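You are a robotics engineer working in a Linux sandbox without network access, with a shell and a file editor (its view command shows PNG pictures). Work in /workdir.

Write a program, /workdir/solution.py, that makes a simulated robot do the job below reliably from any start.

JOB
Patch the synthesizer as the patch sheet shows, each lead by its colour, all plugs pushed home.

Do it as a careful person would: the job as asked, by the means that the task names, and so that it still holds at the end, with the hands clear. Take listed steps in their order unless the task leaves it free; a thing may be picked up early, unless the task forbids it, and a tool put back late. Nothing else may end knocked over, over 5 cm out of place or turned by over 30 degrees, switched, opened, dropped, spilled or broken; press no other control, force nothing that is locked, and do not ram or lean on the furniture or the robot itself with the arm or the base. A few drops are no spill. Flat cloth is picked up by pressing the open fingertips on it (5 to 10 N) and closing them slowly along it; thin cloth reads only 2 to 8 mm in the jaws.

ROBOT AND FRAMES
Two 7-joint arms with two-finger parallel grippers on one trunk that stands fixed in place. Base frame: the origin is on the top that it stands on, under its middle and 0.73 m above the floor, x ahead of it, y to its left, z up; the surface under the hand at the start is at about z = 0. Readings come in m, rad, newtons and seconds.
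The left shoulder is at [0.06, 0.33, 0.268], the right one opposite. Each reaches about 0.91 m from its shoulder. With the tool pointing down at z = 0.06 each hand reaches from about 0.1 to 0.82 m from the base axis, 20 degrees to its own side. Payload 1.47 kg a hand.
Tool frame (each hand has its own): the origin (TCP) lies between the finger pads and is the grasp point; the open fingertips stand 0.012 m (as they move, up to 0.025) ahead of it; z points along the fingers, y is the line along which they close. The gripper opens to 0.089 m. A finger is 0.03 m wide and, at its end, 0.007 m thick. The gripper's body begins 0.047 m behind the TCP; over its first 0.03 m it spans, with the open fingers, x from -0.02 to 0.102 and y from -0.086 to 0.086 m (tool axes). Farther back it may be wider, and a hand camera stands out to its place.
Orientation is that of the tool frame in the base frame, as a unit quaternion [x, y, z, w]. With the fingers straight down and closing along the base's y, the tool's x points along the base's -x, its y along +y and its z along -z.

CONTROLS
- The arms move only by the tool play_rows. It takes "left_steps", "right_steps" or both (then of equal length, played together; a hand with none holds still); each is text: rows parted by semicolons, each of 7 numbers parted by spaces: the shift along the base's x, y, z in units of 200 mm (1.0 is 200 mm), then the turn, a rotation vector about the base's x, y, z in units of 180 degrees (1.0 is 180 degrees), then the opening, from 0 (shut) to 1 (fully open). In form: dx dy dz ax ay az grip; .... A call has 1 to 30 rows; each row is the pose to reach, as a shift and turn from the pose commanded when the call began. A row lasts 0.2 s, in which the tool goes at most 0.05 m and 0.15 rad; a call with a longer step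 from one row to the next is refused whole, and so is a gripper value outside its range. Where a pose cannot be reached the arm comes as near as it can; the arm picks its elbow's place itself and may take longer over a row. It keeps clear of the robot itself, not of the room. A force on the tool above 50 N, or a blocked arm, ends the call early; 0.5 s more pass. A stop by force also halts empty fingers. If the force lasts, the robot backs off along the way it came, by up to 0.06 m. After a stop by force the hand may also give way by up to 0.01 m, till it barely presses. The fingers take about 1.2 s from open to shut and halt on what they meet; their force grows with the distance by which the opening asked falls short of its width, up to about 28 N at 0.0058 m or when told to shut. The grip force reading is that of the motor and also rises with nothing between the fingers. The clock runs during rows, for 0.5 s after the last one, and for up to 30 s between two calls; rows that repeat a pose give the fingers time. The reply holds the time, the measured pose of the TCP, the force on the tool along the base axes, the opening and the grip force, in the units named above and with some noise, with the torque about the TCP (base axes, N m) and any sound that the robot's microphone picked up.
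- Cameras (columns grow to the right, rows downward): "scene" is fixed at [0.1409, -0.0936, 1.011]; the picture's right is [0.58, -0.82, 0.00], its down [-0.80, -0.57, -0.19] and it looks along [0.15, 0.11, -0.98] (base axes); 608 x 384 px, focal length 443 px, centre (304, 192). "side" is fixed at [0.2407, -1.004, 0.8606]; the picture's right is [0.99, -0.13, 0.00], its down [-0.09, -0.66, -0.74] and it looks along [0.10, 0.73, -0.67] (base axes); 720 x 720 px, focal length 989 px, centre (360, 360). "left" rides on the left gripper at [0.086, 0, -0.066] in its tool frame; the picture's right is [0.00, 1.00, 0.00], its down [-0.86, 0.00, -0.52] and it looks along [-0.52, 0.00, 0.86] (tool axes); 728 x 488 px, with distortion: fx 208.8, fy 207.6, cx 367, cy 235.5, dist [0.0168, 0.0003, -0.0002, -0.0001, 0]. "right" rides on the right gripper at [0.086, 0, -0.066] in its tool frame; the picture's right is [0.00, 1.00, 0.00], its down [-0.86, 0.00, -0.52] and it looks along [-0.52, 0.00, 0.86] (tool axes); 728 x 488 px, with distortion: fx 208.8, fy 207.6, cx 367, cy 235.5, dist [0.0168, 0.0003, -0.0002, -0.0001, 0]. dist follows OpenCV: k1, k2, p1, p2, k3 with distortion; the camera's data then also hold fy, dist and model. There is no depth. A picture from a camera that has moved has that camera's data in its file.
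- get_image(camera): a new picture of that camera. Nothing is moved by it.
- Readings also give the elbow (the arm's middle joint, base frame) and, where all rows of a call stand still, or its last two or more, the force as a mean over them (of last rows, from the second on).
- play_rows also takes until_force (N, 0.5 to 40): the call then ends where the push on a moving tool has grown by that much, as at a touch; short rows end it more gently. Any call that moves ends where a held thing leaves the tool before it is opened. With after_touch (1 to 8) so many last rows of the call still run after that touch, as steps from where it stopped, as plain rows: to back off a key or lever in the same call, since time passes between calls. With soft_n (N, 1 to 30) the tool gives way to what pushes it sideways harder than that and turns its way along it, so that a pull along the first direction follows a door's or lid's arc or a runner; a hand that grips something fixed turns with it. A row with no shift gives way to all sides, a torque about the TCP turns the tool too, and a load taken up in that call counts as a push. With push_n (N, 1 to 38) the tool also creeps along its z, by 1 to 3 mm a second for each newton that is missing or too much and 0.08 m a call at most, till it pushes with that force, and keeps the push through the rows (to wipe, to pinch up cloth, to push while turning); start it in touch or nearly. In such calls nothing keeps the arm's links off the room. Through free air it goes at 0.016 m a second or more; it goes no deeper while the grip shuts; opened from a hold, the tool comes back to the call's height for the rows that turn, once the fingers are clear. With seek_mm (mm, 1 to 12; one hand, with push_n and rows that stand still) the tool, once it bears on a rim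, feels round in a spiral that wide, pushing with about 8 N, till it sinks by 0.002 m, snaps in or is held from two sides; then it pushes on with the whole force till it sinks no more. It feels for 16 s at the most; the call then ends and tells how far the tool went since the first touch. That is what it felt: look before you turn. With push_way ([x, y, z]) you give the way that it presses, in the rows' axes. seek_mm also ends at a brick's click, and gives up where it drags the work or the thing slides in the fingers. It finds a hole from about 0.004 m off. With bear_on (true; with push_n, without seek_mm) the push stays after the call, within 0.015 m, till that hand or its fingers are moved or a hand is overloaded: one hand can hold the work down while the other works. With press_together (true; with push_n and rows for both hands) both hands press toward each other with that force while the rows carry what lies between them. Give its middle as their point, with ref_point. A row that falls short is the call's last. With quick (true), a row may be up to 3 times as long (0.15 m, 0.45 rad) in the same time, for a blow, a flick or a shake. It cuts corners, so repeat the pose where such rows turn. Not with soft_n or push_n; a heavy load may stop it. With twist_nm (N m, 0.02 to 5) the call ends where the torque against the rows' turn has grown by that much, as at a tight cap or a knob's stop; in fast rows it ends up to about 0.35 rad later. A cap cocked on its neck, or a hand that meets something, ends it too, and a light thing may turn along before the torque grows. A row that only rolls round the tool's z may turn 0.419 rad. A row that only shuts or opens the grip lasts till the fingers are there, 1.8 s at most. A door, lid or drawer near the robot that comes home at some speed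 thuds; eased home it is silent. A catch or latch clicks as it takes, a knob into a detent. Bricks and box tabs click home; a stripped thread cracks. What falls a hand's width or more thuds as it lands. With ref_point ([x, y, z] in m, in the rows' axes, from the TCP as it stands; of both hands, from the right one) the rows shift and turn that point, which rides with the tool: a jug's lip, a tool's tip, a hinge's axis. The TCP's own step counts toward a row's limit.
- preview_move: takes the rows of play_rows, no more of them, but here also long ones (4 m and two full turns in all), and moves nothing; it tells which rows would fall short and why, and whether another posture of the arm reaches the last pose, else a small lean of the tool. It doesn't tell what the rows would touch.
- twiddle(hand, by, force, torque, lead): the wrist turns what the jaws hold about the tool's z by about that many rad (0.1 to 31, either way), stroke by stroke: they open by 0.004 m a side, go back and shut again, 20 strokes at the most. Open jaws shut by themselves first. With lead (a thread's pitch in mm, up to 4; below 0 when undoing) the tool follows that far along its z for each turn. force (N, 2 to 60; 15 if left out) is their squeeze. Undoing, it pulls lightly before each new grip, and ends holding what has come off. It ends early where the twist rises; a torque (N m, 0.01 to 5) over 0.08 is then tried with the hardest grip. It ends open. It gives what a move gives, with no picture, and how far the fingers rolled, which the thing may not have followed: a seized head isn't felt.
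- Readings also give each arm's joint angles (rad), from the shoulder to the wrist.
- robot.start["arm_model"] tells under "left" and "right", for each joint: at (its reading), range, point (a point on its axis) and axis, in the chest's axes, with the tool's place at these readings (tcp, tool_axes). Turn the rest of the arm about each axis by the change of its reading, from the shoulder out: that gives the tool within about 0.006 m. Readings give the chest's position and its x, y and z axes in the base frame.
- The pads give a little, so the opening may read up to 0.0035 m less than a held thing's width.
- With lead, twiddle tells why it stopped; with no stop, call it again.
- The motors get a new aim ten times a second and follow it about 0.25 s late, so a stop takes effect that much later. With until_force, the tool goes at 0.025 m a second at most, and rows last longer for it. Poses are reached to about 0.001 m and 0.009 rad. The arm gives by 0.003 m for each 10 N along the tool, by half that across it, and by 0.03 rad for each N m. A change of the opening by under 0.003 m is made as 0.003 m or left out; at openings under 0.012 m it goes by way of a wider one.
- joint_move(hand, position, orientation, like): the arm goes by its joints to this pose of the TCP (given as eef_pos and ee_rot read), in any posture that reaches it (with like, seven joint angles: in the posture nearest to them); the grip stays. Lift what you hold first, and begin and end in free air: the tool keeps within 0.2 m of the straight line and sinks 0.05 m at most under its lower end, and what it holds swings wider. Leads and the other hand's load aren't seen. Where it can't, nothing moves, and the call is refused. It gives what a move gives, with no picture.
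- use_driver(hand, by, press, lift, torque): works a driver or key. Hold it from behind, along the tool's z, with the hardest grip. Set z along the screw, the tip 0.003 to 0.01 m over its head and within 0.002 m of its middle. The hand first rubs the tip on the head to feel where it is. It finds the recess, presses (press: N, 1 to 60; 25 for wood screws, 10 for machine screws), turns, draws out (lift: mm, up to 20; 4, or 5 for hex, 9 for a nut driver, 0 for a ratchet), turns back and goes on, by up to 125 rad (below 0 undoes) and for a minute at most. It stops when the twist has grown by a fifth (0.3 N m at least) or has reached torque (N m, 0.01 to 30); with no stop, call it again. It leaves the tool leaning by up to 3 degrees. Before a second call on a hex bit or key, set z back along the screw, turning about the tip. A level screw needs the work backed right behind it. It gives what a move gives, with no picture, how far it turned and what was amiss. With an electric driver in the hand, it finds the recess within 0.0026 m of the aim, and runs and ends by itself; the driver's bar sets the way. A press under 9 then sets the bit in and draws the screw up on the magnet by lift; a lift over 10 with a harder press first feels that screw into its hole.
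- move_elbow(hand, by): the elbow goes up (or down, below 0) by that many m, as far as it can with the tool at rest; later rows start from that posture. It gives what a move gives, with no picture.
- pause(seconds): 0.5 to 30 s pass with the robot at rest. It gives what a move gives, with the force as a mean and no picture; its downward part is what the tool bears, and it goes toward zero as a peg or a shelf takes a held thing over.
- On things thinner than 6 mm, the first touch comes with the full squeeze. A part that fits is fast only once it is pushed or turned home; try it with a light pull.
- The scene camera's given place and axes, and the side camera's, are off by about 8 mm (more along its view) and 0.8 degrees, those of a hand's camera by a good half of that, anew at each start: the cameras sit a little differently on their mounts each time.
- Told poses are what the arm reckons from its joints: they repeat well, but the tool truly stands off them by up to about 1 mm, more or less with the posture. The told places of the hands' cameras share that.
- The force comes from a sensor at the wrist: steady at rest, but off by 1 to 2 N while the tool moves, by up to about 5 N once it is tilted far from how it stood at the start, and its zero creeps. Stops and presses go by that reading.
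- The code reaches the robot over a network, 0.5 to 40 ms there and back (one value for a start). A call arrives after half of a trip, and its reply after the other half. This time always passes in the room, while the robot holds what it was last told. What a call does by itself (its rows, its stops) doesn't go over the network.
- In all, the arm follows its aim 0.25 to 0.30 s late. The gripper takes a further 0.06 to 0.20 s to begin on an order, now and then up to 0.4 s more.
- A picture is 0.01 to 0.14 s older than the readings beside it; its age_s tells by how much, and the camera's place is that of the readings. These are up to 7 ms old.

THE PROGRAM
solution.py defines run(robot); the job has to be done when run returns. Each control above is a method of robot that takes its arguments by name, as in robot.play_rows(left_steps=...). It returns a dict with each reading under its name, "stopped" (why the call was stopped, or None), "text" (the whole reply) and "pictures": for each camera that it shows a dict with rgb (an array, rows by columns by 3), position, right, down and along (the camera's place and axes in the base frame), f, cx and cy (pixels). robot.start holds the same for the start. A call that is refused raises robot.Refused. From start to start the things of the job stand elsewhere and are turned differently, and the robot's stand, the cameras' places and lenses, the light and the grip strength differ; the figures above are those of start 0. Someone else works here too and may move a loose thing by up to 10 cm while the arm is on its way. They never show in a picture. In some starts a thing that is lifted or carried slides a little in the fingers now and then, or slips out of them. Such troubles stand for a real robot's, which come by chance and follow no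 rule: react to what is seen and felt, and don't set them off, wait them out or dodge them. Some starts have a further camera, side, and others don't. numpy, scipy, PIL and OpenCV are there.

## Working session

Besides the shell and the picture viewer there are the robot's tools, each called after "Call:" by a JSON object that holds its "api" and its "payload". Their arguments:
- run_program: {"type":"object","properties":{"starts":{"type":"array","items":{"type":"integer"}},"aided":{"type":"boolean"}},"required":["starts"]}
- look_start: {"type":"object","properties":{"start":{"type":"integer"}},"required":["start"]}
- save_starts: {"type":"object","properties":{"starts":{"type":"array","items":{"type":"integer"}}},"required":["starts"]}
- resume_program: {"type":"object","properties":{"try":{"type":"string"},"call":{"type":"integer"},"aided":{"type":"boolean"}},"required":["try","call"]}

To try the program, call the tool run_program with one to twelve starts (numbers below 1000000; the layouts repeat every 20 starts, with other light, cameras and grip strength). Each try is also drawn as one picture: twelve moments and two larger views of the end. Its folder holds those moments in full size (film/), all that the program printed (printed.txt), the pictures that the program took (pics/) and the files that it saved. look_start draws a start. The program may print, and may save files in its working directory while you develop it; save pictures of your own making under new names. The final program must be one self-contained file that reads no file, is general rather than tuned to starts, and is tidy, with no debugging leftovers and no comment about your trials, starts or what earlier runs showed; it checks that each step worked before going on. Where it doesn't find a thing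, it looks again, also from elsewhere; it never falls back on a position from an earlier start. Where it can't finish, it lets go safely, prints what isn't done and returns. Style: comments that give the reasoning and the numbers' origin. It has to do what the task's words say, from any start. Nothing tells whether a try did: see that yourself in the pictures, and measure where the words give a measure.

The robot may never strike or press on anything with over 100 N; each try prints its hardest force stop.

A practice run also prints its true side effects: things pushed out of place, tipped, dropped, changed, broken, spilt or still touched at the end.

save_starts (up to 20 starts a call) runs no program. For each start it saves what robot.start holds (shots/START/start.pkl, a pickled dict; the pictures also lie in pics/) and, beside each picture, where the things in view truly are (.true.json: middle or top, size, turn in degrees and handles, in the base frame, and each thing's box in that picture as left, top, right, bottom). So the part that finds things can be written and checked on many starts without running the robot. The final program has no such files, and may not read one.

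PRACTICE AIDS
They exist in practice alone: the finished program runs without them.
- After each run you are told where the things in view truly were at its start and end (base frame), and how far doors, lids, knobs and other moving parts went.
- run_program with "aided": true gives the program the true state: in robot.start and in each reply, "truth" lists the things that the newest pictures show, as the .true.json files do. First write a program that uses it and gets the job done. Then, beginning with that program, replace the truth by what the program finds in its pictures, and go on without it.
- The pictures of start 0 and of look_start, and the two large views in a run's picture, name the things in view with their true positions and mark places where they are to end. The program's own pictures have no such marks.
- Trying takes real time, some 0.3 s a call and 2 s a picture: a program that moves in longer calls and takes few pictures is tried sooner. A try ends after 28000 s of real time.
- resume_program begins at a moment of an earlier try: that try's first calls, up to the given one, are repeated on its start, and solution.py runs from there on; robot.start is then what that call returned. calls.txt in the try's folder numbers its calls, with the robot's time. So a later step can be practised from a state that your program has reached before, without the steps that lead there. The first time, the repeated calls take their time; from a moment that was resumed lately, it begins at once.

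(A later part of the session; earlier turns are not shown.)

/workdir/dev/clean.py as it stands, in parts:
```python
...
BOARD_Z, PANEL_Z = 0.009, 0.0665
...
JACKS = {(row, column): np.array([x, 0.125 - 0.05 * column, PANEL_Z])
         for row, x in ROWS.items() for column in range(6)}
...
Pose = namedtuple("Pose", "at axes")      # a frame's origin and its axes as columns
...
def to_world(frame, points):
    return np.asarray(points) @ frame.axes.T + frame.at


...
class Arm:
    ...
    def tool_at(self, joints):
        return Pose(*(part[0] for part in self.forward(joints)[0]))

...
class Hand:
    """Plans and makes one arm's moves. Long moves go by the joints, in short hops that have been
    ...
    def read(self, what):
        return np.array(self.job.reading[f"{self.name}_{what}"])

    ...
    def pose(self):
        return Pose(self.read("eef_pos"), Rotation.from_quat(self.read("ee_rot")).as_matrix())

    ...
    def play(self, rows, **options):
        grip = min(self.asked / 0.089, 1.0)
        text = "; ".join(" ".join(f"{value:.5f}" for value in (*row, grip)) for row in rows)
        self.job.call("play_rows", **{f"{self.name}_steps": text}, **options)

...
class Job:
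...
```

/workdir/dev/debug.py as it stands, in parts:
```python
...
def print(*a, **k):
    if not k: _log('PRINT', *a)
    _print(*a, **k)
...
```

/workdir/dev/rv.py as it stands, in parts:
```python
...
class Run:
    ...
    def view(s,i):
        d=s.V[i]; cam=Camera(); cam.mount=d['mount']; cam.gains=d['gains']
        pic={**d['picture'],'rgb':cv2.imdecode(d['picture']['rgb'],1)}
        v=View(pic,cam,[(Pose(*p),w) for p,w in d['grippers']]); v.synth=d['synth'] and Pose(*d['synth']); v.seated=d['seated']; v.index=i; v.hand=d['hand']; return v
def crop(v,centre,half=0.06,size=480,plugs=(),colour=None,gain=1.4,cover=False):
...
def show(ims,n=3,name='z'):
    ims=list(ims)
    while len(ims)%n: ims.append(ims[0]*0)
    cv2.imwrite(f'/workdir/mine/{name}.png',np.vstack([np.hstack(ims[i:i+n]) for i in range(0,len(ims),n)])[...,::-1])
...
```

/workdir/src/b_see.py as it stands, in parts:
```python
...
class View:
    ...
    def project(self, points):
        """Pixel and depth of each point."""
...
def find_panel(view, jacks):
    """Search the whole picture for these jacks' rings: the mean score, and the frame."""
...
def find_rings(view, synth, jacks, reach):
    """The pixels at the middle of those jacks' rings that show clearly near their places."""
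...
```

```bash
cd /workdir && ./sg 046_start576 5 . 190 | sed "s/\['head pan.*//" | head -40; ./sg 046_start576 10 REFUSED 400; grep -h REFUSED runs/046_start5{62,82,65}/log.txt | cut -c1-330 | head
```

```text
SNAP 5 clock 825.4
plug_in blue
joint l #355 t827 [0.5384, 0.2434, 0.5369] q [ 0.13 -0.49 0.06 2.04 -0.08 0.73 -2.22] F [1.5, 0.0, -1.0] w 0.0355 
joint l #356 t829 [0.5596, 0.3294, 0.5728] q [-0.01 -0.45 0.01 1.95 0. 0.7 -2.31] F [1.4, 0.0, -0.9] w 0.0355 
joint r #357 t831 [0.3729, -0.0804, 0.3392] q [ 0.51 -0.28 0.01 2.04 0.27 1.39 -1.62] F [-0.1, -1.1, 0.0] w 0.0301 
view 53 right [ 0.341 -0.022 0.425]
find_loose blue
joint r #358 t834 [0.5607, -0.3298, 0.572] q [-0.02 -0.45 0.01 1.95 0.02 0.7 -2.31] F [-0.9, -1.9, 0.4] w 0.0301 
joint l #359 t835 [0.319, 0.3256, 0.2515] q [-0.07 -0.69 0. 2.56 0.1 1.36 -2.67] F [0.2, 0.2, 0.1] w 0.0355 
joint l #360 t837 [0.273, 0.3206, 0.2241] q [-0.04 -0.72 -0.03 2.63 0.1 1.46 -2.7 ] dq0.04 F [-0.4, -0.2, 0.0] w 0.0355 
view 54 left [0.212 0.286 0.31 ]
joint l #361 t838 [0.2739, 0.3208, 0.3136] q [-0.05 -0.71 -0.03 2.38 0.1 1.71 -2.68] dq0.04 F [-0.2, -0.2, 0.3] w 0.0355 
joint l #362 t840 [0.3071, 0.2692, 0.2716] q [ 0.12 -0.63 0.15 2.44 0. 1.5 -1.8 ] F [-0.4, -0.4, 0.2] w 0.0355 
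joint l #363 t842 [0.3186, 0.2089, 0.2354] q [ 0.27 -0.56 0.28 2.5 -0.08 1.3 -1.04] F [0.0, -0.5, 0.0] w 0.0355 
view 55 left [0.317 0.105 0.275]
joint l #364 t843 [0.3187, 0.2088, 0.3135] q [ 0.24 -0.58 0.29 2.3 -0.08 1.52 -1.09] F [-0.2, -0.4, 0.1] w 0.0355 
joint l #365 t847 [0.4852, 0.2353, 0.2616] q [ 0.1 0.25 0.1 1.61 0.03 1.72 -1.37] dq0.05 F [-0.7, -0.4, 0.6] w 0.0355 
joint l #366 t848 [0.5177, 0.2558, 0.2266] q [ 0.12 0.44 0.01 1.45 0.06 1.78 -1.44] F [-0.6, -0.3, 0.3] w 0.0355 
view 56 left [0.55 0.166 0.284]
<- fit_plug 0.2s ([54, 55, 56], 'blue', 'c[0.2522 0.1533 0.0182] ax[-0.978 0.12 -0.171]', [[1.0, 1.0], [0.71, 0.98], [0.99, 0.99]])
<- fit_plug 0.3s ([54, 55, 56], 'blue', 'c[0.2522 0.1533 0.0182] ax[-0.978 0.119 -0.171]', [[1.0, 1.0], [0.71, 0.98], [1.0, 0.99]])
<- find_loose 13.8s ['c[0.2522 0.1533 0.0182] ax[-0.978 0.119 -0.171]']
TRUTH []
joint l #367 t849 [0.5177, 0.2554, 0.3193] q [ 0.11 0.44 0.02 1.18 0.06 2.04 -1.42] F [-0.7, -0.2, 0.6] w 0.0355 
joint l #368 t852 [0.2693, 0.0789, 0.6809] q [ 0.5 -0.25 0.09 0.99 0.34 1.98 -1.36] F [0.6, 0.3, -0.6] w 0.0355 
PRINT An arm has touched something.
NOTE t856 ['the left forearm leant on something, up to 120 N', 
joint l #369 t856 [0.317, 0.15, 0.6858] q [ 0.75 -0.39 -0.1 1.17 0. 1.82 -1.41] dq0.73 F [0.9, 0.2, -0.9] w 0.0355 ['the left forearm leant on something, up to 120 N', 
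<- plug_in TROUBLE the left arm was stopped: stopped (left hand): the arm was blocked (forearm on something outside); the commanded pose is now the measured one 
PRINT Trouble: the left arm was stopped: stopped (left hand): the arm was blocked (forearm on something outside); the commanded pose is now the measured one.
let_go blue
let_go blue
REFUSED joint_move {'hand': 'left', 'position': [0.2174137728732887, -0.1932883496955827, 0.19995983900216702], 'orientation': [-0.03096586902899065, 0.9958863829460001, -0.03214737606747793, 0.0788541275393278], 'like': [1.3278995187304816, 0.20939489665283748, -1.1102230246251565e-16, 1.8931068369854536, -0.17321605332523077, 0.9493429529134656, -1.6570250423200867]} the robot refused a move: it
[1283]   REFUSED joint_move {'hand': 'right', 'position': [0.18571401898532575, -0.38869564212280683, 0.24995944341297271], 'orientation': [-0.28399706911299444, 0.8958652992252332, 0.23624888928943372, 0.24689571217180242], 'like': [-1.7548054977521013, -1.0096974708746556, 0.2693, 2.7401568014234576, 0.5293555955134487, 2.0331
[  20]   REFUSED joint_move {'hand': 'left', 'position': [0.17256468758420973, -0.18324793623761348, 0.22286158399523026], 'orientation': [-0.3230618856696406, 0.9312086724958957, -0.16274467248054597, -0.04467211518618282], 'like': [0.6936833671626879, -0.02356293621325173, 0.6438559561281217, 2.1940799910537216, 0.116603816695
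[1164]   REFUSED joint_move {'hand': 'left', 'position': [0.11916135011026396, -0.08412700319884839, 0.2926878345733605], 'orientation': [-0.28049276339846546, 0.9162870519384176, 0.28049276339846535, 0.05536838278465886], 'like': [0.9613714959211249, 0.35756131662630986, 0.6, 1.4557420194912836, -0.14366425780583958, 1.96744975
```

```bash
cd /workdir && ./sg 046_start560 3 . 170 | sed "s/\['head pan[^]]*\]'//" | awk '/^regrip/{p=1} p' | head -32; echo ......; ./sg 046_start560 4 . 170 | sed "s/\['head pan[^]]*\]'//" | awk '/^<- choose_grip/{print} /^regrip/{p=1} p' | head -50
```

```text
regrip green
play_ r #236 t526 [0.5602, -0.3293, 0.5717] q [-0.01 -0.45 0.01 1.96 0.01 0.7 -2.31] F [-0.7, -0.6, 0.2] w 0.04 
play_ l #237 t532 [0.2653, 0.2392, 0.1361] q [ 0.6 -0.31 0.1 2.64 -0.26 1.3 2.63] F [-0.3, 0.4, -0.6] w 0.0151 3.5 
play_ l #238 t536 [0.2658, 0.2401, 0.2317] q [ 0.62 -0.46 0.08 2.47 -0.25 1.61 2.55] F [0.1, 0.5, -1.0] w 0.0151 3.5 
joint l #239 t537 [0.2657, 0.2399, 0.2313] q [ 0.35 -0.48 0.32 2.48 -0.18 1.59 2.46] F [0.0, 0.8, -0.9] w 0.0151 
play_ l #240 t542 [0.2721, 0.231, 0.3177] q [ 0.3 -0.49 0.28 2.22 -0.12 1.81 2.41] F [-0.2, 0.2, -1.1] w 0.0151 3.5 
play_ l #241 t544 [0.2929, 0.1908, 0.3291] q [ 0.21 -0.45 0.16 2.15 0.18 1.75 2.55] F [0.0, 0.1, -0.8] w 0.0151 3.5 
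play_ l #242 t547 [0.3165, 0.1472, 0.332] q [ 0.15 -0.48 0.08 2.24 0.51 1.6 2.67] F [-0.4, 0.5, -0.7] w 0.0151 3.5 
joint l #243 t548 [0.3163, 0.1469, 0.3317] q [-0.15 -0.5 0.3 2.23 0.59 1.67 2.58] F [0.4, -0.1, -0.7] w 0.0151 
play_ l #244 t551 [0.3422, 0.0994, 0.3254] q [-0.15 -0.58 0.28 2.45 0.99 1.44 2.68] F [-0.4, 0.1, -0.9] w 0.0151 3.5 
joint l #245 t552 [0.3423, 0.0992, 0.3256] q [ 0.22 -0.56 -0. 2.47 0.87 1.29 2.77] F [-0.5, 0.5, -0.8] w 0.0151 
play_ l #246 t555 [0.3554, 0.0747, 0.3412] q [ 0.24 -0.61 0.02 2.55 1.1 1.15 2.8 ] F [-0.4, 0.0, -1.3] w 0.0151 3.5 
joint r #247 t557 [0.539, -0.262, 0.5374] q [ 0.07 -0.49 0.04 2.02 0.1 0.75 -1.41] F [-0.7, -0.2, 0.2] w 0.04 
joint r #248 t559 [0.5075, -0.1978, 0.5041] q [ 0.12 -0.53 0.1 2.09 0.23 0.82 -0.52] F [-0.6, -0.3, 0.2] w 0.04 
joint r #249 t561 [0.4666, -0.1385, 0.4712] q [ 0.16 -0.57 0.16 2.15 0.35 0.89 0.36] F [-0.5, 0.0, 0.5] w 0.04 
joint r #250 t563 [0.4175, -0.0869, 0.4396] q [ 0.2 -0.61 0.22 2.22 0.47 0.96 1.24] F [-0.3, 0.0, 0.1] w 0.04 
joint r #251 t564 [0.3616, -0.043, 0.4093] q [ 0.25 -0.65 0.27 2.29 0.59 1.01 2.13] F [-0.3, 0.0, 0.3] w 0.04 
joint r #252 t566 [0.3154, -0.0163, 0.3877] q [ 0.3 -0.69 0.31 2.34 0.68 1.06 2.82] F [-0.1, 0.0, 0.2] w 0.04 
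joint r #253 t567 [0.3219, 0.0115, 0.3461] q [ 0.44 -0.58 0.3 2.4 0.64 0.87 2.87] F [-0.6, -0.2, 0.2] w 0.04 
play_ r #254 t569 [0.3266, 0.0237, 0.3294] q [ 0.44 -0.53 0.33 2.41 0.66 0.8 2.86] F [-0.3, -0.2, 0.5] w 0.04 6 [r7 TOUCH']
<- regrip TROUBLE something is in the other hand's way 
<- plug_in TROUBLE something is in the other hand's way 
PRINT Trouble: something is in the other hand's way.
let_go green
let_go green
lay_down green
play_ l #255 t572 [0.3475, 0.1142, 0.3287] q [ 0.22 -0.49 -0.01 2.36 0.74 1.38 2.64] F [-0.6, -0.1, -0.7] w 0.0151 3.5 
joint l #256 t574 [0.3479, 0.1143, 0.3291] q [-0.18 -0.51 0.29 2.33 0.85 1.51 2.54] F [-0.5, 0.2, -1.1] w 0.0151 
play_ l #257 t576 [0.3397, 0.1601, 0.3053] q [-0.14 -0.43 0.37 2.2 0.45 1.57 2.28] F [-0.4, 0.1, -0.2] w 0.0151 3.5 
play_ l #258 t579 [0.336, 0.2003, 0.2723] q [-0.08 -0.47 0.48 2.28 0.1 1.48 2.05] F [0.0, 0.4, -0.4] w 0.0151 3.5 
play_ l #259 t582 [0.3288, 0.2332, 0.2246] q [ 0.03 -0.62 0.61 2.58 -0.18 1.23 1.87] F [-0.5, -0.2, -0.6] w 0.0151 3.5 
joint l #260 t584 [0.3286, 0.2329, 0.2247] q [ 0.35 -0.53 0.32 2.57 -0.35 1.28 2.03] F [-0.5, 0.1, -0.4] w 0.0151 
......
<- choose_grip 0.9s left c[0.3374 0.2421 0.0173] ax[ 0.641 0.753 -0.147] open 0.030 cost 0.46 held [ 0.0047 -0. 0.018 ] [1. 0. 0.] q [ 0.01 -0.14 0.3 2.83 0.36 0.53 0.85]
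regrip green
play_ r #309 t684 [0.5607, -0.3297, 0.5726] q [-0.01 -0.45 0.01 1.95 0.01 0.7 -2.31] F [-0.9, -0.5, 0.2] w 0.04 
play_ l #310 t689 [0.3312, 0.2342, 0.1376] q [-0.05 -0.48 0.3 2.74 0.33 0.96 0.88] F [-0.2, 0.2, -0.9] w 0.0151 3.5 
play_ l #311 t694 [0.3301, 0.2341, 0.2372] q [-0.06 -0.62 0.25 2.54 0.28 1.3 0.92] F [0.3, 0.0, -0.4] w 0.0151 3.5 
play_ l #312 t698 [0.3336, 0.222, 0.3147] q [-0.05 -0.58 0.2 2.3 0.28 1.53 0.92] F [0.0, 0.0, -1.0] w 0.0151 3.5 
play_ l #313 t702 [0.3459, 0.169, 0.3258] q [ 0.02 -0.39 0.16 2.16 0.45 1.62 0.8 ] F [0.1, 0.5, -0.4] w 0.0151 3.5 
play_ l #314 t704 [0.3551, 0.1154, 0.3328] q [ 0.07 -0.19 0.15 2.03 0.61 1.7 0.68] F [-0.1, 0.5, -0.8] w 0.0151 3.5 
play_ l #315 t708 [0.3639, 0.0599, 0.3366] q [0.11 0.02 0.16 1.89 0.77 1.78 0.56] F [-0.1, 0.1, -0.5] w 0.0151 3.5 
play_ l #316 t711 [0.3707, 0.0021, 0.3523] q [0.14 0.25 0.22 1.7 0.91 1.9 0.5 ] F [-0.2, -0.2, -0.3] w 0.0151 3.5 
play_ l #317 t713 [0.3721, -0.0121, 0.3862] q [0.14 0.3 0.24 1.59 0.96 1.96 0.55] F [-0.1, 0.2, -0.7] w 0.0151 3.5 
joint r #318 t715 [0.5459, -0.2803, 0.4548] q [ 0. -0.34 0. 1.96 0.29 1. -1.43] F [-0.3, -0.1, 0.2] w 0.04 
joint r #319 t717 [0.4978, -0.207, 0.3835] q [-0.03 -0.23 0.04 1.96 0.58 1.32 -0.56] dq0.04 F [0.0, -0.2, 0.1] w 0.04 
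joint r #320 t718 [0.4393, -0.1347, 0.3714] q [-0.04 -0.13 0.05 1.98 0.86 1.62 0.32] dq0.05 F [-0.1, -0.2, 0.2] w 0.04 
joint r #321 t720 [0.4157, -0.1096, 0.384] q [-0.03 -0.09 0.05 1.98 0.98 1.76 0.71] dq0.05 F [-0.5, -0.5, 0.4] w 0.04 
joint r #322 t721 [0.3974, -0.0688, 0.3618] q [ 0.02 -0.12 0.11 2.08 1.03 1.64 0.7 ] dq0.11 F [-0.6, -0.5, 0.3] w 0.04 
play_ r #323 t723 [0.3864, -0.0454, 0.3474] q [ 0.16 -0.14 0.04 2.14 1.05 1.56 0.7 ] F [-0.2, -0.5, 0.2] w 0.04 6 
play_ r #324 t724 [0.3865, -0.0451, 0.3475] q [ 0.16 -0.14 0.04 2.14 1.05 1.56 0.7 ] F [0.5, 1.1, 0.6] w 0.0065 
play_ l #325 t726 [0.3725, -0.0123, 0.3858] q [0.14 0.3 0.24 1.58 0.96 1.96 0.54] F [0.2, 0.1, -0.1] w 0.0256 
joint l #326 t727 [0.3684, -0.0112, 0.3902] q [0.17 0.08 0.23 1.73 0.88 1.76 0.56] dq0.07 F [-0.3, -0.1, -0.4] w 0.0256 
joint l #327 t728 [0.3668, -0.0117, 0.3911] q [ 0.18 -0.02 0.24 1.79 0.83 1.65 0.59] dq0.06 F [0.0, 0.1, -0.6] w 0.0256 
joint l #328 t728 [0.3643, -0.0121, 0.3923] q [ 0.19 -0.12 0.26 1.86 0.78 1.53 0.62] dq0.05 F [-0.1, 0.3, -0.4] w 0.0256 
joint l #329 t730 [0.3618, -0.0124, 0.3932] q [ 0.2 -0.22 0.29 1.93 0.73 1.42 0.68] F [-0.1, -0.5, -0.1] w 0.0256 
joint l #330 t730 [0.3596, -0.013, 0.3937] q [ 0.25 -0.31 0.3 2. 0.66 1.29 0.74] F [-0.2, 0.6, 0.0] w 0.0256 
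joint l #331 t731 [0.3572, -0.0143, 0.3939] q [ 0.32 -0.38 0.3 2.06 0.55 1.16 0.84] F [-0.2, 0.4, -0.2] w 0.0256 
joint l #332 t732 [0.3545, -0.0153, 0.3936] q [ 0.39 -0.44 0.31 2.12 0.43 1.05 0.96] F [0.1, 0.7, 0.1] w 0.0256 
joint l #333 t733 [0.3527, -0.0164, 0.3943] q [ 0.46 -0.48 0.31 2.18 0.26 0.94 1.12] F [0.5, 0.5, -0.2] w 0.0256 
joint l #334 t734 [0.3513, -0.0181, 0.3926] q [ 0.54 -0.5 0.31 2.22 0.05 0.87 1.32] F [0.1, 0.8, 0.1] w 0.0256 
joint l #335 t735 [0.3494, -0.0188, 0.3916] q [ 0.63 -0.5 0.3 2.25 -0.19 0.84 1.55] F [1.1, 1.4, 0.1] w 0.0256 
play_ l #336 t736 [0.3489, -0.0201, 0.3909] q [ 0.63 -0.5 0.3 2.25 -0.19 0.84 1.55] F [0.3, 1.8, 0.5] w 0.0256 
play_ l #337 t738 [0.349, -0.0198, 0.3913] q [ 0.63 -0.5 0.3 2.25 -0.19 0.84 1.55] F [-0.2, 1.0, 0.6] w 0.0151 
play_ r #338 t739 [0.3863, -0.0454, 0.3471] q [ 0.16 -0.14 0.04 2.14 1.05 1.55 0.7 ] F [-0.6, -0.5, 0.2] w 0.0301 
joint r #339 t740 [0.401, -0.0802, 0.3684] q [ 0.12 -0.12 -0.01 2.06 1. 1.66 0.71] F [-4.9, 4.5, 0.0] w 0.0301 
joint r #340 t741 [0.4033, -0.0935, 0.3736] q [ 0.1 -0.11 -0.03 2.04 0.99 1.71 0.71] dq0.06 F [-11.7, 11.6, -10.1] w 0.0304 
NOTE t742 ['stops so far: 1, the hardest at 65 N', 'stopped (right hand): the force on the tool passed its limit at 65 N (the readings are from after the stop); the comma
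joint r #341 t742 [0.4195, -0.1075, 0.3589] q [ 0.13 -0.21 -0. 2.07 0.83 1.5 0.14] dq0.31 F [-4.5, 3.3, 2.0] w 0.0295 ['stops so far: 1, the hardest at 65 N', 'stopped (r
<- regrip TROUBLE the right arm was stopped: stopped (right hand): the force on the tool passed its limit at 65 N (the readings are from after the stop); the commanded po
<- plug_in TROUBLE the right arm was stopped: stopped (right hand): the force on the tool passed its limit at 65 N (the readings are from after the stop); the commanded p
PRINT Trouble: the right arm was stopped: stopped (right hand): the force on the tool passed its limit at 65 N (the readings are from after the stop); the commanded pose 
let_go green
let_go green
lay_down green
play_ l #342 t746 [0.354, -0.0565, 0.3396] q [ 0.57 -0.37 0.42 2.28 -0.33 0.71 1.63] F [-0.1, 0.4, 0.0] w 0.0151 3.5 ['stops so far: 1, the hardest at 65 N']
play_ l #343 t750 [0.3472, -0.1202, 0.3373] q [ 0.54 -0.2 0.56 2.13 -0.55 0.72 1.65] F [2.6, 0.3, 0.2] w 0.0151 3.5 ['stops so far: 1, the hardest at 65 N']
joint l #344 t751 [0.3483, -0.1202, 0.3374] q [ 1.1 -0.16 0.05 2.12 -0.69 0.78 1.74] dq0.05 F [1.4, 0.7, 0.2] w 0.0151 ['stops so far: 1, the hardest at 65 N']
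play_ l #345 t752 [0.3463, -0.126, 0.3365] q [ 1.09 -0.14 0.06 2.1 -0.7 0.78 1.74] F [1.2, 0.7, 0.0] w 0.0151 3.5 ['stops so far: 1, the hardest at 65 N', 'stopped in row
play_ l #346 t755 [0.3518, -0.0728, 0.3391] q [ 1.06 -0.28 0.02 2.22 -0.59 0.79 1.78] F [-0.3, 0.4, -0.3] w 0.0151 8 ['stops so far: 1, the hardest at 65 N']
joint l #347 t756 [0.3517, -0.0732, 0.3388] q [ 0.72 -0.3 0.33 2.23 -0.46 0.74 1.69] F [-0.4, -0.2, 0.0] w 0.0151 ['stops so far: 1, the hardest at 65 N']
PRINT A cord has tugged at the hand.
play_ l #348 t759 [0.3393, -0.1064, 0.3346] q [ 0.73 -0.26 0.36 2.23 -0.54 0.64 1.61] F [0.8, 0.6, 0.0] w 0.0151 3.5 ['stops so far: 1, the hardest at 65 N', 'stopped in 
```

```bash
cd /workdir && cat > dev/t76.py <<'P'
exec(open('dev/rv.py').read())
r=Run('046_start565'); ims=[]
true=Pose(np.array([0.319,0.027,0]),np.eye(3))
for i in (2,3,8):
    v=r.view(i); im=np.clip(v.rgb*1.2,0,255).astype(np.uint8)
    for j in JACKS: cv2.circle(im,tuple(int(a) for a in v.project(to_world(true,JACKS[j]))[0]),1,(255,0,0),-1)
    c=v.project(to_world(true,(-0.035,0,PANEL_Z)))[0].astype(int); ims.append(cv2.resize(im[c[1]-80:c[1]+80,c[0]-160:c[0]+160],None,fx=1.5,fy=1.5))
    print(i,find_panel(v,list(JACKS)),len(find_rings(v,true,JACKS,0.012)),len(find_rings(v,true,JACKS,0.02)))
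r=Run('046_start561'); n=len(r.V)
for i in (n-3,n-2,n-1): ims.append(cv2.resize(crop(r.view(i),np.array([0.31,-0.098,0.08]),0.04),(480,480))[120:360])
show(ims,3)
P
python3 dev/t76.py; grep -n "def find_panel" -A75 src/b_see.py
```

```text
2 (np.float32(0.54019815), Pose(at=array([ 0.306, -0.032,  0.   ]), axes=array([[1., 0., 0.],
       [0., 1., 0.],
       [0., 0., 1.]]))) 2 12
3 (np.float32(0.54300237), Pose(at=array([0.306 , 0.1285, 0.    ]), axes=array([[1., 0., 0.],
       [0., 1., 0.],
       [0., 0., 1.]]))) 1 12
8 (np.float32(0.770533), Pose(at=array([0.324, 0.028, 0.   ]), axes=array([[1., 0., 0.],
       [0., 1., 0.],
       [0., 0., 1.]]))) 11 11
119:def find_panel(view, jacks):
120-    """Search the whole picture for these jacks' rings: the mean score, and the frame."""
121-    step = 0.0015
122-    xs, ys = np.arange(0.0, 0.7, step), np.arange(-0.5, 0.5, step)
123-    flat = view.rectify(view.grey, Pose(np.zeros(3), np.eye(3)), xs, ys, PANEL_Z)
124-    # The blur and widening allow for a camera that is not yet calibrated.
125-    scores = cv2.dilate(np.maximum(ring_scores(flat, step), 0), np.ones((3, 3), np.uint8))
126-    scores = cv2.GaussianBlur(scores, (0, 0), 0.7)
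127-    best = (0.0, None)
128-    for yaw in np.arange(-45, 46, 1.5):
129-        axes = turn(Z, yaw)
130-        shifts = [np.rint((axes @ JACKS[jack])[:2] / step).astype(int) for jack in jacks]
131-        total = sum(np.roll(scores, -shift, axis=(0, 1)) for shift in shifts) / len(jacks)
132-        i, j = np.unravel_index(total.argmax(), total.shape)
133-        if total[i, j] > best[0]:
134-            best = (total[i, j], Pose(np.array([xs[i], ys[j], 0.0]), axes))
135-    return best
136-
137-
138-def find_rings(view, synth, jacks, reach):
139-    """The pixels at the middle of those jacks' rings that show clearly near their places."""
140-    step, found = 0.0005, {}
141-    border = int(0.012 / step)
142-    span = np.arange(-reach - border * step, reach + border * step, step)
143-    for jack in jacks:
144-        x, y, z = JACKS[jack]
145-        rim = [(x + dx, y + dy, z) for dx in (-0.008, 0.008) for dy in (-0.008, 0.008)]
146-        if not view.shows(to_world(synth, rim)).all():
147-            continue
148-        scores = ring_scores(view.rectify(view.grey, synth, x + span, y + span, z), step)
149-        inner = scores[border:-border, border:-border]
150-        i, j = np.unravel_index(inner.argmax(), inner.shape)
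151-        if inner[i, j] > 0.72 and 0 < i < len(inner) - 1 and 0 < j < len(inner) - 1:
152-            fine = [0.5 * (a - c) / (a - 2 * b + c)
153-                    for a, b, c in (inner[i - 1:i + 2, j], inner[i, j - 1:j + 2])]
154-            dx, dy = span[[i + border, j + border]] + step * np.array(fine)
155-            found[jack] = view.project(to_world(synth, (x + dx, y + dy, z)))[0]
156-    return found
157-
158-
159-def fit_panel(sightings, synth, cameras=()):
160-    """Fit the synthesizer's frame, and these cameras' mounts, to (view, rings) pairs.
161-    Also gives the misfit, which is about 0.1 where the views agree."""
162-    # The cameras sit about 4 mm and half a degree off their told places. In each posture the
163-    # arm's told pose is off by a further 0.5 mm and a tenth of a degree; a ring by 0.25 pixels.
164-    mounting, wobble, grain = np.repeat([0.004, 0.008], 3), np.repeat([0.0005, 0.002], 3), 0.25
165-    sightings = [(view, rings) for view, rings in sightings if rings]
166-
167-    def frame(values):
168-        return Pose(synth.at + 0.001 * np.array([*values[:2], 0]), turn(Z, values[2]) @ synth.axes)
169-
170-    def misses(values):
171-        mounts, errors = np.split(values[3:].reshape(-1, 6), [len(cameras)])
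172-        for camera, mount in zip(cameras, mounts):
173-            camera.mount = mount * mounting
174-        pixels = []
175-        for (view, rings), error in zip(sightings, errors):
176-            view.place(view.camera.mount + error * wobble)
177-            spots = to_world(frame(values), [JACKS[jack] for jack in rings])
178-            pixels.append(view.project(spots)[0] - list(rings.values()))
179-        return np.concatenate(pixels).ravel()
180-
181-    fit = least_squares(lambda values: np.append(misses(values) / grain, values[3:]),
182-                        np.zeros(3 + 6 * (len(cameras) + len(sightings))), loss="soft_l1")
183-    misses(fit.x)  # leaves the cameras at the fitted mounts
184-    return frame(fit.x), fit.cost / len(fit.fun)
185-
186-
187-def sheet_points(across, up):
188-    """Points on the paper in the sheet's frame, which lies at the middle of its lower edge."""
189-    across, up = np.broadcast_arrays(across, up)
190-    lean = np.radians(SHEET_LEAN)
191-    return np.stack([up * np.cos(lean), across, up * np.sin(lean)], axis=-1)
192-
193-
194-def read_sheet(view, synth):
```

View /workdir/mine/z.png

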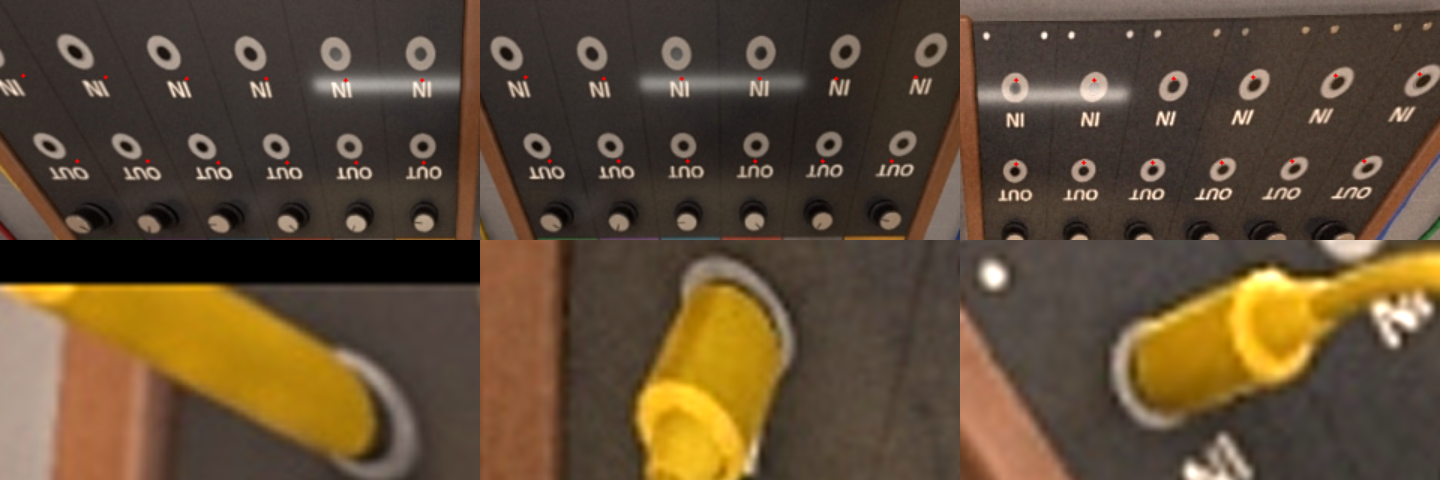

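```bash
cd /workdir && awk '$2>736 && $2<743' runs/046_start560/calls.txt; cat dev/clean.py > solution.py; cat >> solution.py <<'P'

np.set_printoptions(precision=2, suppress=True, linewidth=200)
def run(robot):
    job = Job(robot)
    if robot.start['clock'] > 1:
        v = job.right
        def pics():
            for c in ('scene', 'side', 'left', 'right'):
                try: robot.get_image(camera=c)
                except Exception as e: print(e)
        pics()
        for i in range(9):
            v.play(np.array([np.r_[-0.01 * v.pose.axes[:, 2] / 0.2, 0, 0, 0]] * 3), until_force=4)
            print(v.pose.at * 100, v.read('wrist_force'), job.left.read('wrist_force'), bool(job.reading['stopped']))
            if np.linalg.norm(v.read('wrist_force')) > 5: break
        pics()
        return
    a = np.array([0.5, -0.25, 0.09, 0.99, 0.34, 1.98, -1.36]); b = Hand.PARKED
    def hop(h, q):
        t = job.reading['clock']
        try: h.hop(h.arm.tool_at(q), q)
        except Trouble as e: print('  ', e)
        print(h.name, '%.1f' % (job.reading['clock'] - t), q, h.joints - q, h.pose.at)
    for h in job.hands:
        for q in np.linspace(h.joints, b, 4)[1:]: h.hop(h.arm.tool_at(q), q)
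    h = job.right
    for s in np.linspace(1, 0, 8)[1:]: hop(h, a + s * (b - a))
    hop(h, a + 0.7 * (b - a)); hop(h, b)
    h = job.left
    for s in np.linspace(1, 0, 12)[1:]: hop(h, a + s * (b - a))
    for s in np.linspace(0, 1, 12)[1:]: hop(h, a + s * (b - a))
P
```

```text
385 736.1 s play_rows
386 737.5 s play_rows
387 739.0 s play_rows
388 740.0 s joint_move
389 740.8 s joint_move
390 742.3 s joint_move
```

Call:
{"api": "run_program", "payload": {"starts": [12]}}

```text
start 12: the program ran to its end; ended at 41 s after 37 calls; force stops 0; side effects: none; picture: runs/047_start12/film.png
truly, at the start (base frame, m): yellow synthesizer lead middle [0.414, -0.138, 0.013]; yellow synthesizer plug middle [0.274, -0.116, 0.017], turned -90.0 degrees; yellow synthesizer plug middle [0.274, -0.16, 0.017], turned -90.0 degrees; green synthesizer lead middle [0.414, 0.387, 0.013]; green synthesizer plug middle [0.274, 0.409, 0.017], turned -90.0 degrees; green synthesizer plug middle [0.274, 0.365, 0.017], turned -90.0 degrees; red synthesizer lead middle [0.414, -0.233, 0.013]; red synthesizer plug middle [0.274, -0.211, 0.017], turned -90.0 degrees; red synthesizer plug middle [0.274, -0.255, 0.017], turned -90.0 degrees; blue synthesizer lead middle [0.414, 0.292, 0.013]; blue synthesizer plug middle [0.274, 0.314, 0.017], turned -90.0 degrees; blue synthesizer plug middle [0.274, 0.27, 0.017], turned -90.0 degrees; desktop synthesizer middle [0.369, 0.077, 0.045], turned -90.0 degrees; synthesizer kit board middle [0.369, 0.077, 0.005], turned -90.0 degrees; patch sheet middle [0.645, 0.077, 0.133], turned -90.0 degrees
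truly, at the end (base frame, m): yellow synthesizer lead middle [0.414, -0.138, 0.013]; yellow synthesizer plug middle [0.274, -0.116, 0.017], turned -90.0 degrees; yellow synthesizer plug middle [0.274, -0.16, 0.017], turned -90.0 degrees; green synthesizer lead middle [0.414, 0.387, 0.013]; green synthesizer plug middle [0.274, 0.409, 0.017], turned -90.0 degrees; green synthesizer plug middle [0.274, 0.365, 0.017], turned -90.0 degrees; red synthesizer lead middle [0.414, -0.233, 0.013]; red synthesizer plug middle [0.274, -0.211, 0.017], turned -90.0 degrees; red synthesizer plug middle [0.274, -0.255, 0.017], turned -90.0 degrees; blue synthesizer lead middle [0.414, 0.292, 0.013]; blue synthesizer plug middle [0.274, 0.314, 0.017], turned -90.0 degrees; blue synthesizer plug middle [0.274, 0.27, 0.017], turned -90.0 degrees
0.57]
left 1.1 [ 0.05 -0.43  0.01  1.86  0.03  0.82 -2.21] [-0.04  0.    0.02 -0.    0.02  0.01 -0.01] [0.55 0.3  0.59]
left 0.9 [ 0.09 -0.41  0.02  1.78  0.06  0.93 -2.13] [-0.02 -0.    0.01 -0.    0.01  0.   -0.  ] [0.54 0.27 0.6 ]
left 0.9 [ 0.14 -0.4   0.02  1.69  0.09  1.05 -2.04] [-0.04 -0.    0.03  0.01  0.02 -0.   -0.01] [0.52 0.24 0.61]
left 0.9 [ 0.18 -0.38  0.03  1.6   0.12  1.17 -1.96] [ 0.01 -0.   -0.   -0.   -0.01  0.    0.01] [0.5  0.2  0.62]
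left 0.9 [ 0.23 -0.36  0.04  1.51  0.15  1.28 -1.87] [-0.01 -0.    0.01  0.    0.   -0.   -0.  ] [0.48 0.18 0.63]
left 0.9 [ 0.27 -0.34  0.05  1.43  0.19  1.4  -1.79] [-0.03 -0.01  0.02  0.    0.02 -0.   -0.01] [0.45 0.15 0.64]
left 0.9 [ 0.32 -0.32  0.06  1.34  0.22  1.51 -1.7 ] [ 0.01 -0.01 -0.01  0.01 -0.   -0.01 -0.  ] [0.42 0.13 0.65]
left 0.9 [ 0.36 -0.3   0.07  1.25  0.25  1.63 -1.62] [-0.02 -0.    0.01  0.    0.   -0.   -0.  ] [0.38 0.11 0.66]
left 1.0 [ 0.41 -0.29  0.07  1.16  0.28  1.75 -1.53] [-0.04  0.    0.02 -0.    0.01  0.01 -0.01] [0.35 0.09 0.67]
left 0.9 [ 0.45 -0.27  0.08  1.08  0.31  1.86 -1.45] [-0.06 -0.01  0.04  0.01  0.02 -0.   -0.01] [0.31 0.08 0.68]
left 0.9 [ 0.5  -0.25  0.09  0.99  0.34  1.98 -1.36] [ 0. -0.  0.  0. -0. -0.  0.] [0.27 0.08 0.68]
left 0.9 [ 0.45 -0.27  0.08  1.08  0.31  1.86 -1.45] [ 0.03 -0.   -0.02  0.01 -0.01 -0.    0.01] [0.31 0.08 0.68]
left 0.9 [ 0.41 -0.29  0.07  1.16  0.28  1.75 -1.53] [ 0.05  0.   -0.03 -0.   -0.01  0.    0.01] [0.35 0.09 0.67]
left 0.9 [ 0.36 -0.3   0.07  1.25  0.25  1.63 -1.62] [ 0.01  0.   -0.01 -0.    0.   -0.   -0.  ] [0.38 0.11 0.66]
left 0.9 [ 0.32 -0.32  0.06  1.34  0.22  1.51 -1.7 ] [ 0.04  0.   -0.02 -0.01 -0.01  0.01  0.01] [0.42 0.13 0.65]
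left 0.9 [ 0.27 -0.34  0.05  1.43  0.19  1.4  -1.79] [ 0.01  0.   -0.01 -0.01 -0.    0.01  0.  ] [0.45 0.15 0.64]
left 0.9 [ 0.23 -0.36  0.04  1.51  0.15  1.28 -1.87] [ 0.04 -0.   -0.02  0.01 -0.01 -0.    0.01] [0.48 0.18 0.63]
left 1.0 [ 0.18 -0.38  0.03  1.6   0.12  1.17 -1.96] [ 0.02  0.   -0.02 -0.   -0.01  0.01  0.01] [0.5  0.21 0.62]
left 0.9 [ 0.14 -0.4   0.02  1.69  0.09  1.05 -2.04] [ 0.05  0.   -0.04 -0.   -0.02  0.    0.02] [0.52 0.24 0.61]
left 0.9 [ 0.09 -0.41  0.02  1.78  0.06  0.93 -2.13] [ 0.02  0.   -0.02 -0.01 -0.01  0.01  0.01] [0.54 0.27 0.6 ]
left 0.9 [ 0.05 -0.43  0.01  1.86  0.03  0.82 -2.21] [ 0.05 -0.   -0.04 -0.   -0.03  0.    0.02] [0.55 0.3  0.59]
left 0.9 [ 0.   -0.45  0.    1.95  0.    0.7  -2.3 ] [-0.01 -0.    0.01  0.    0.01  0.   -0.01] [0.56 0.33 0.57]
```

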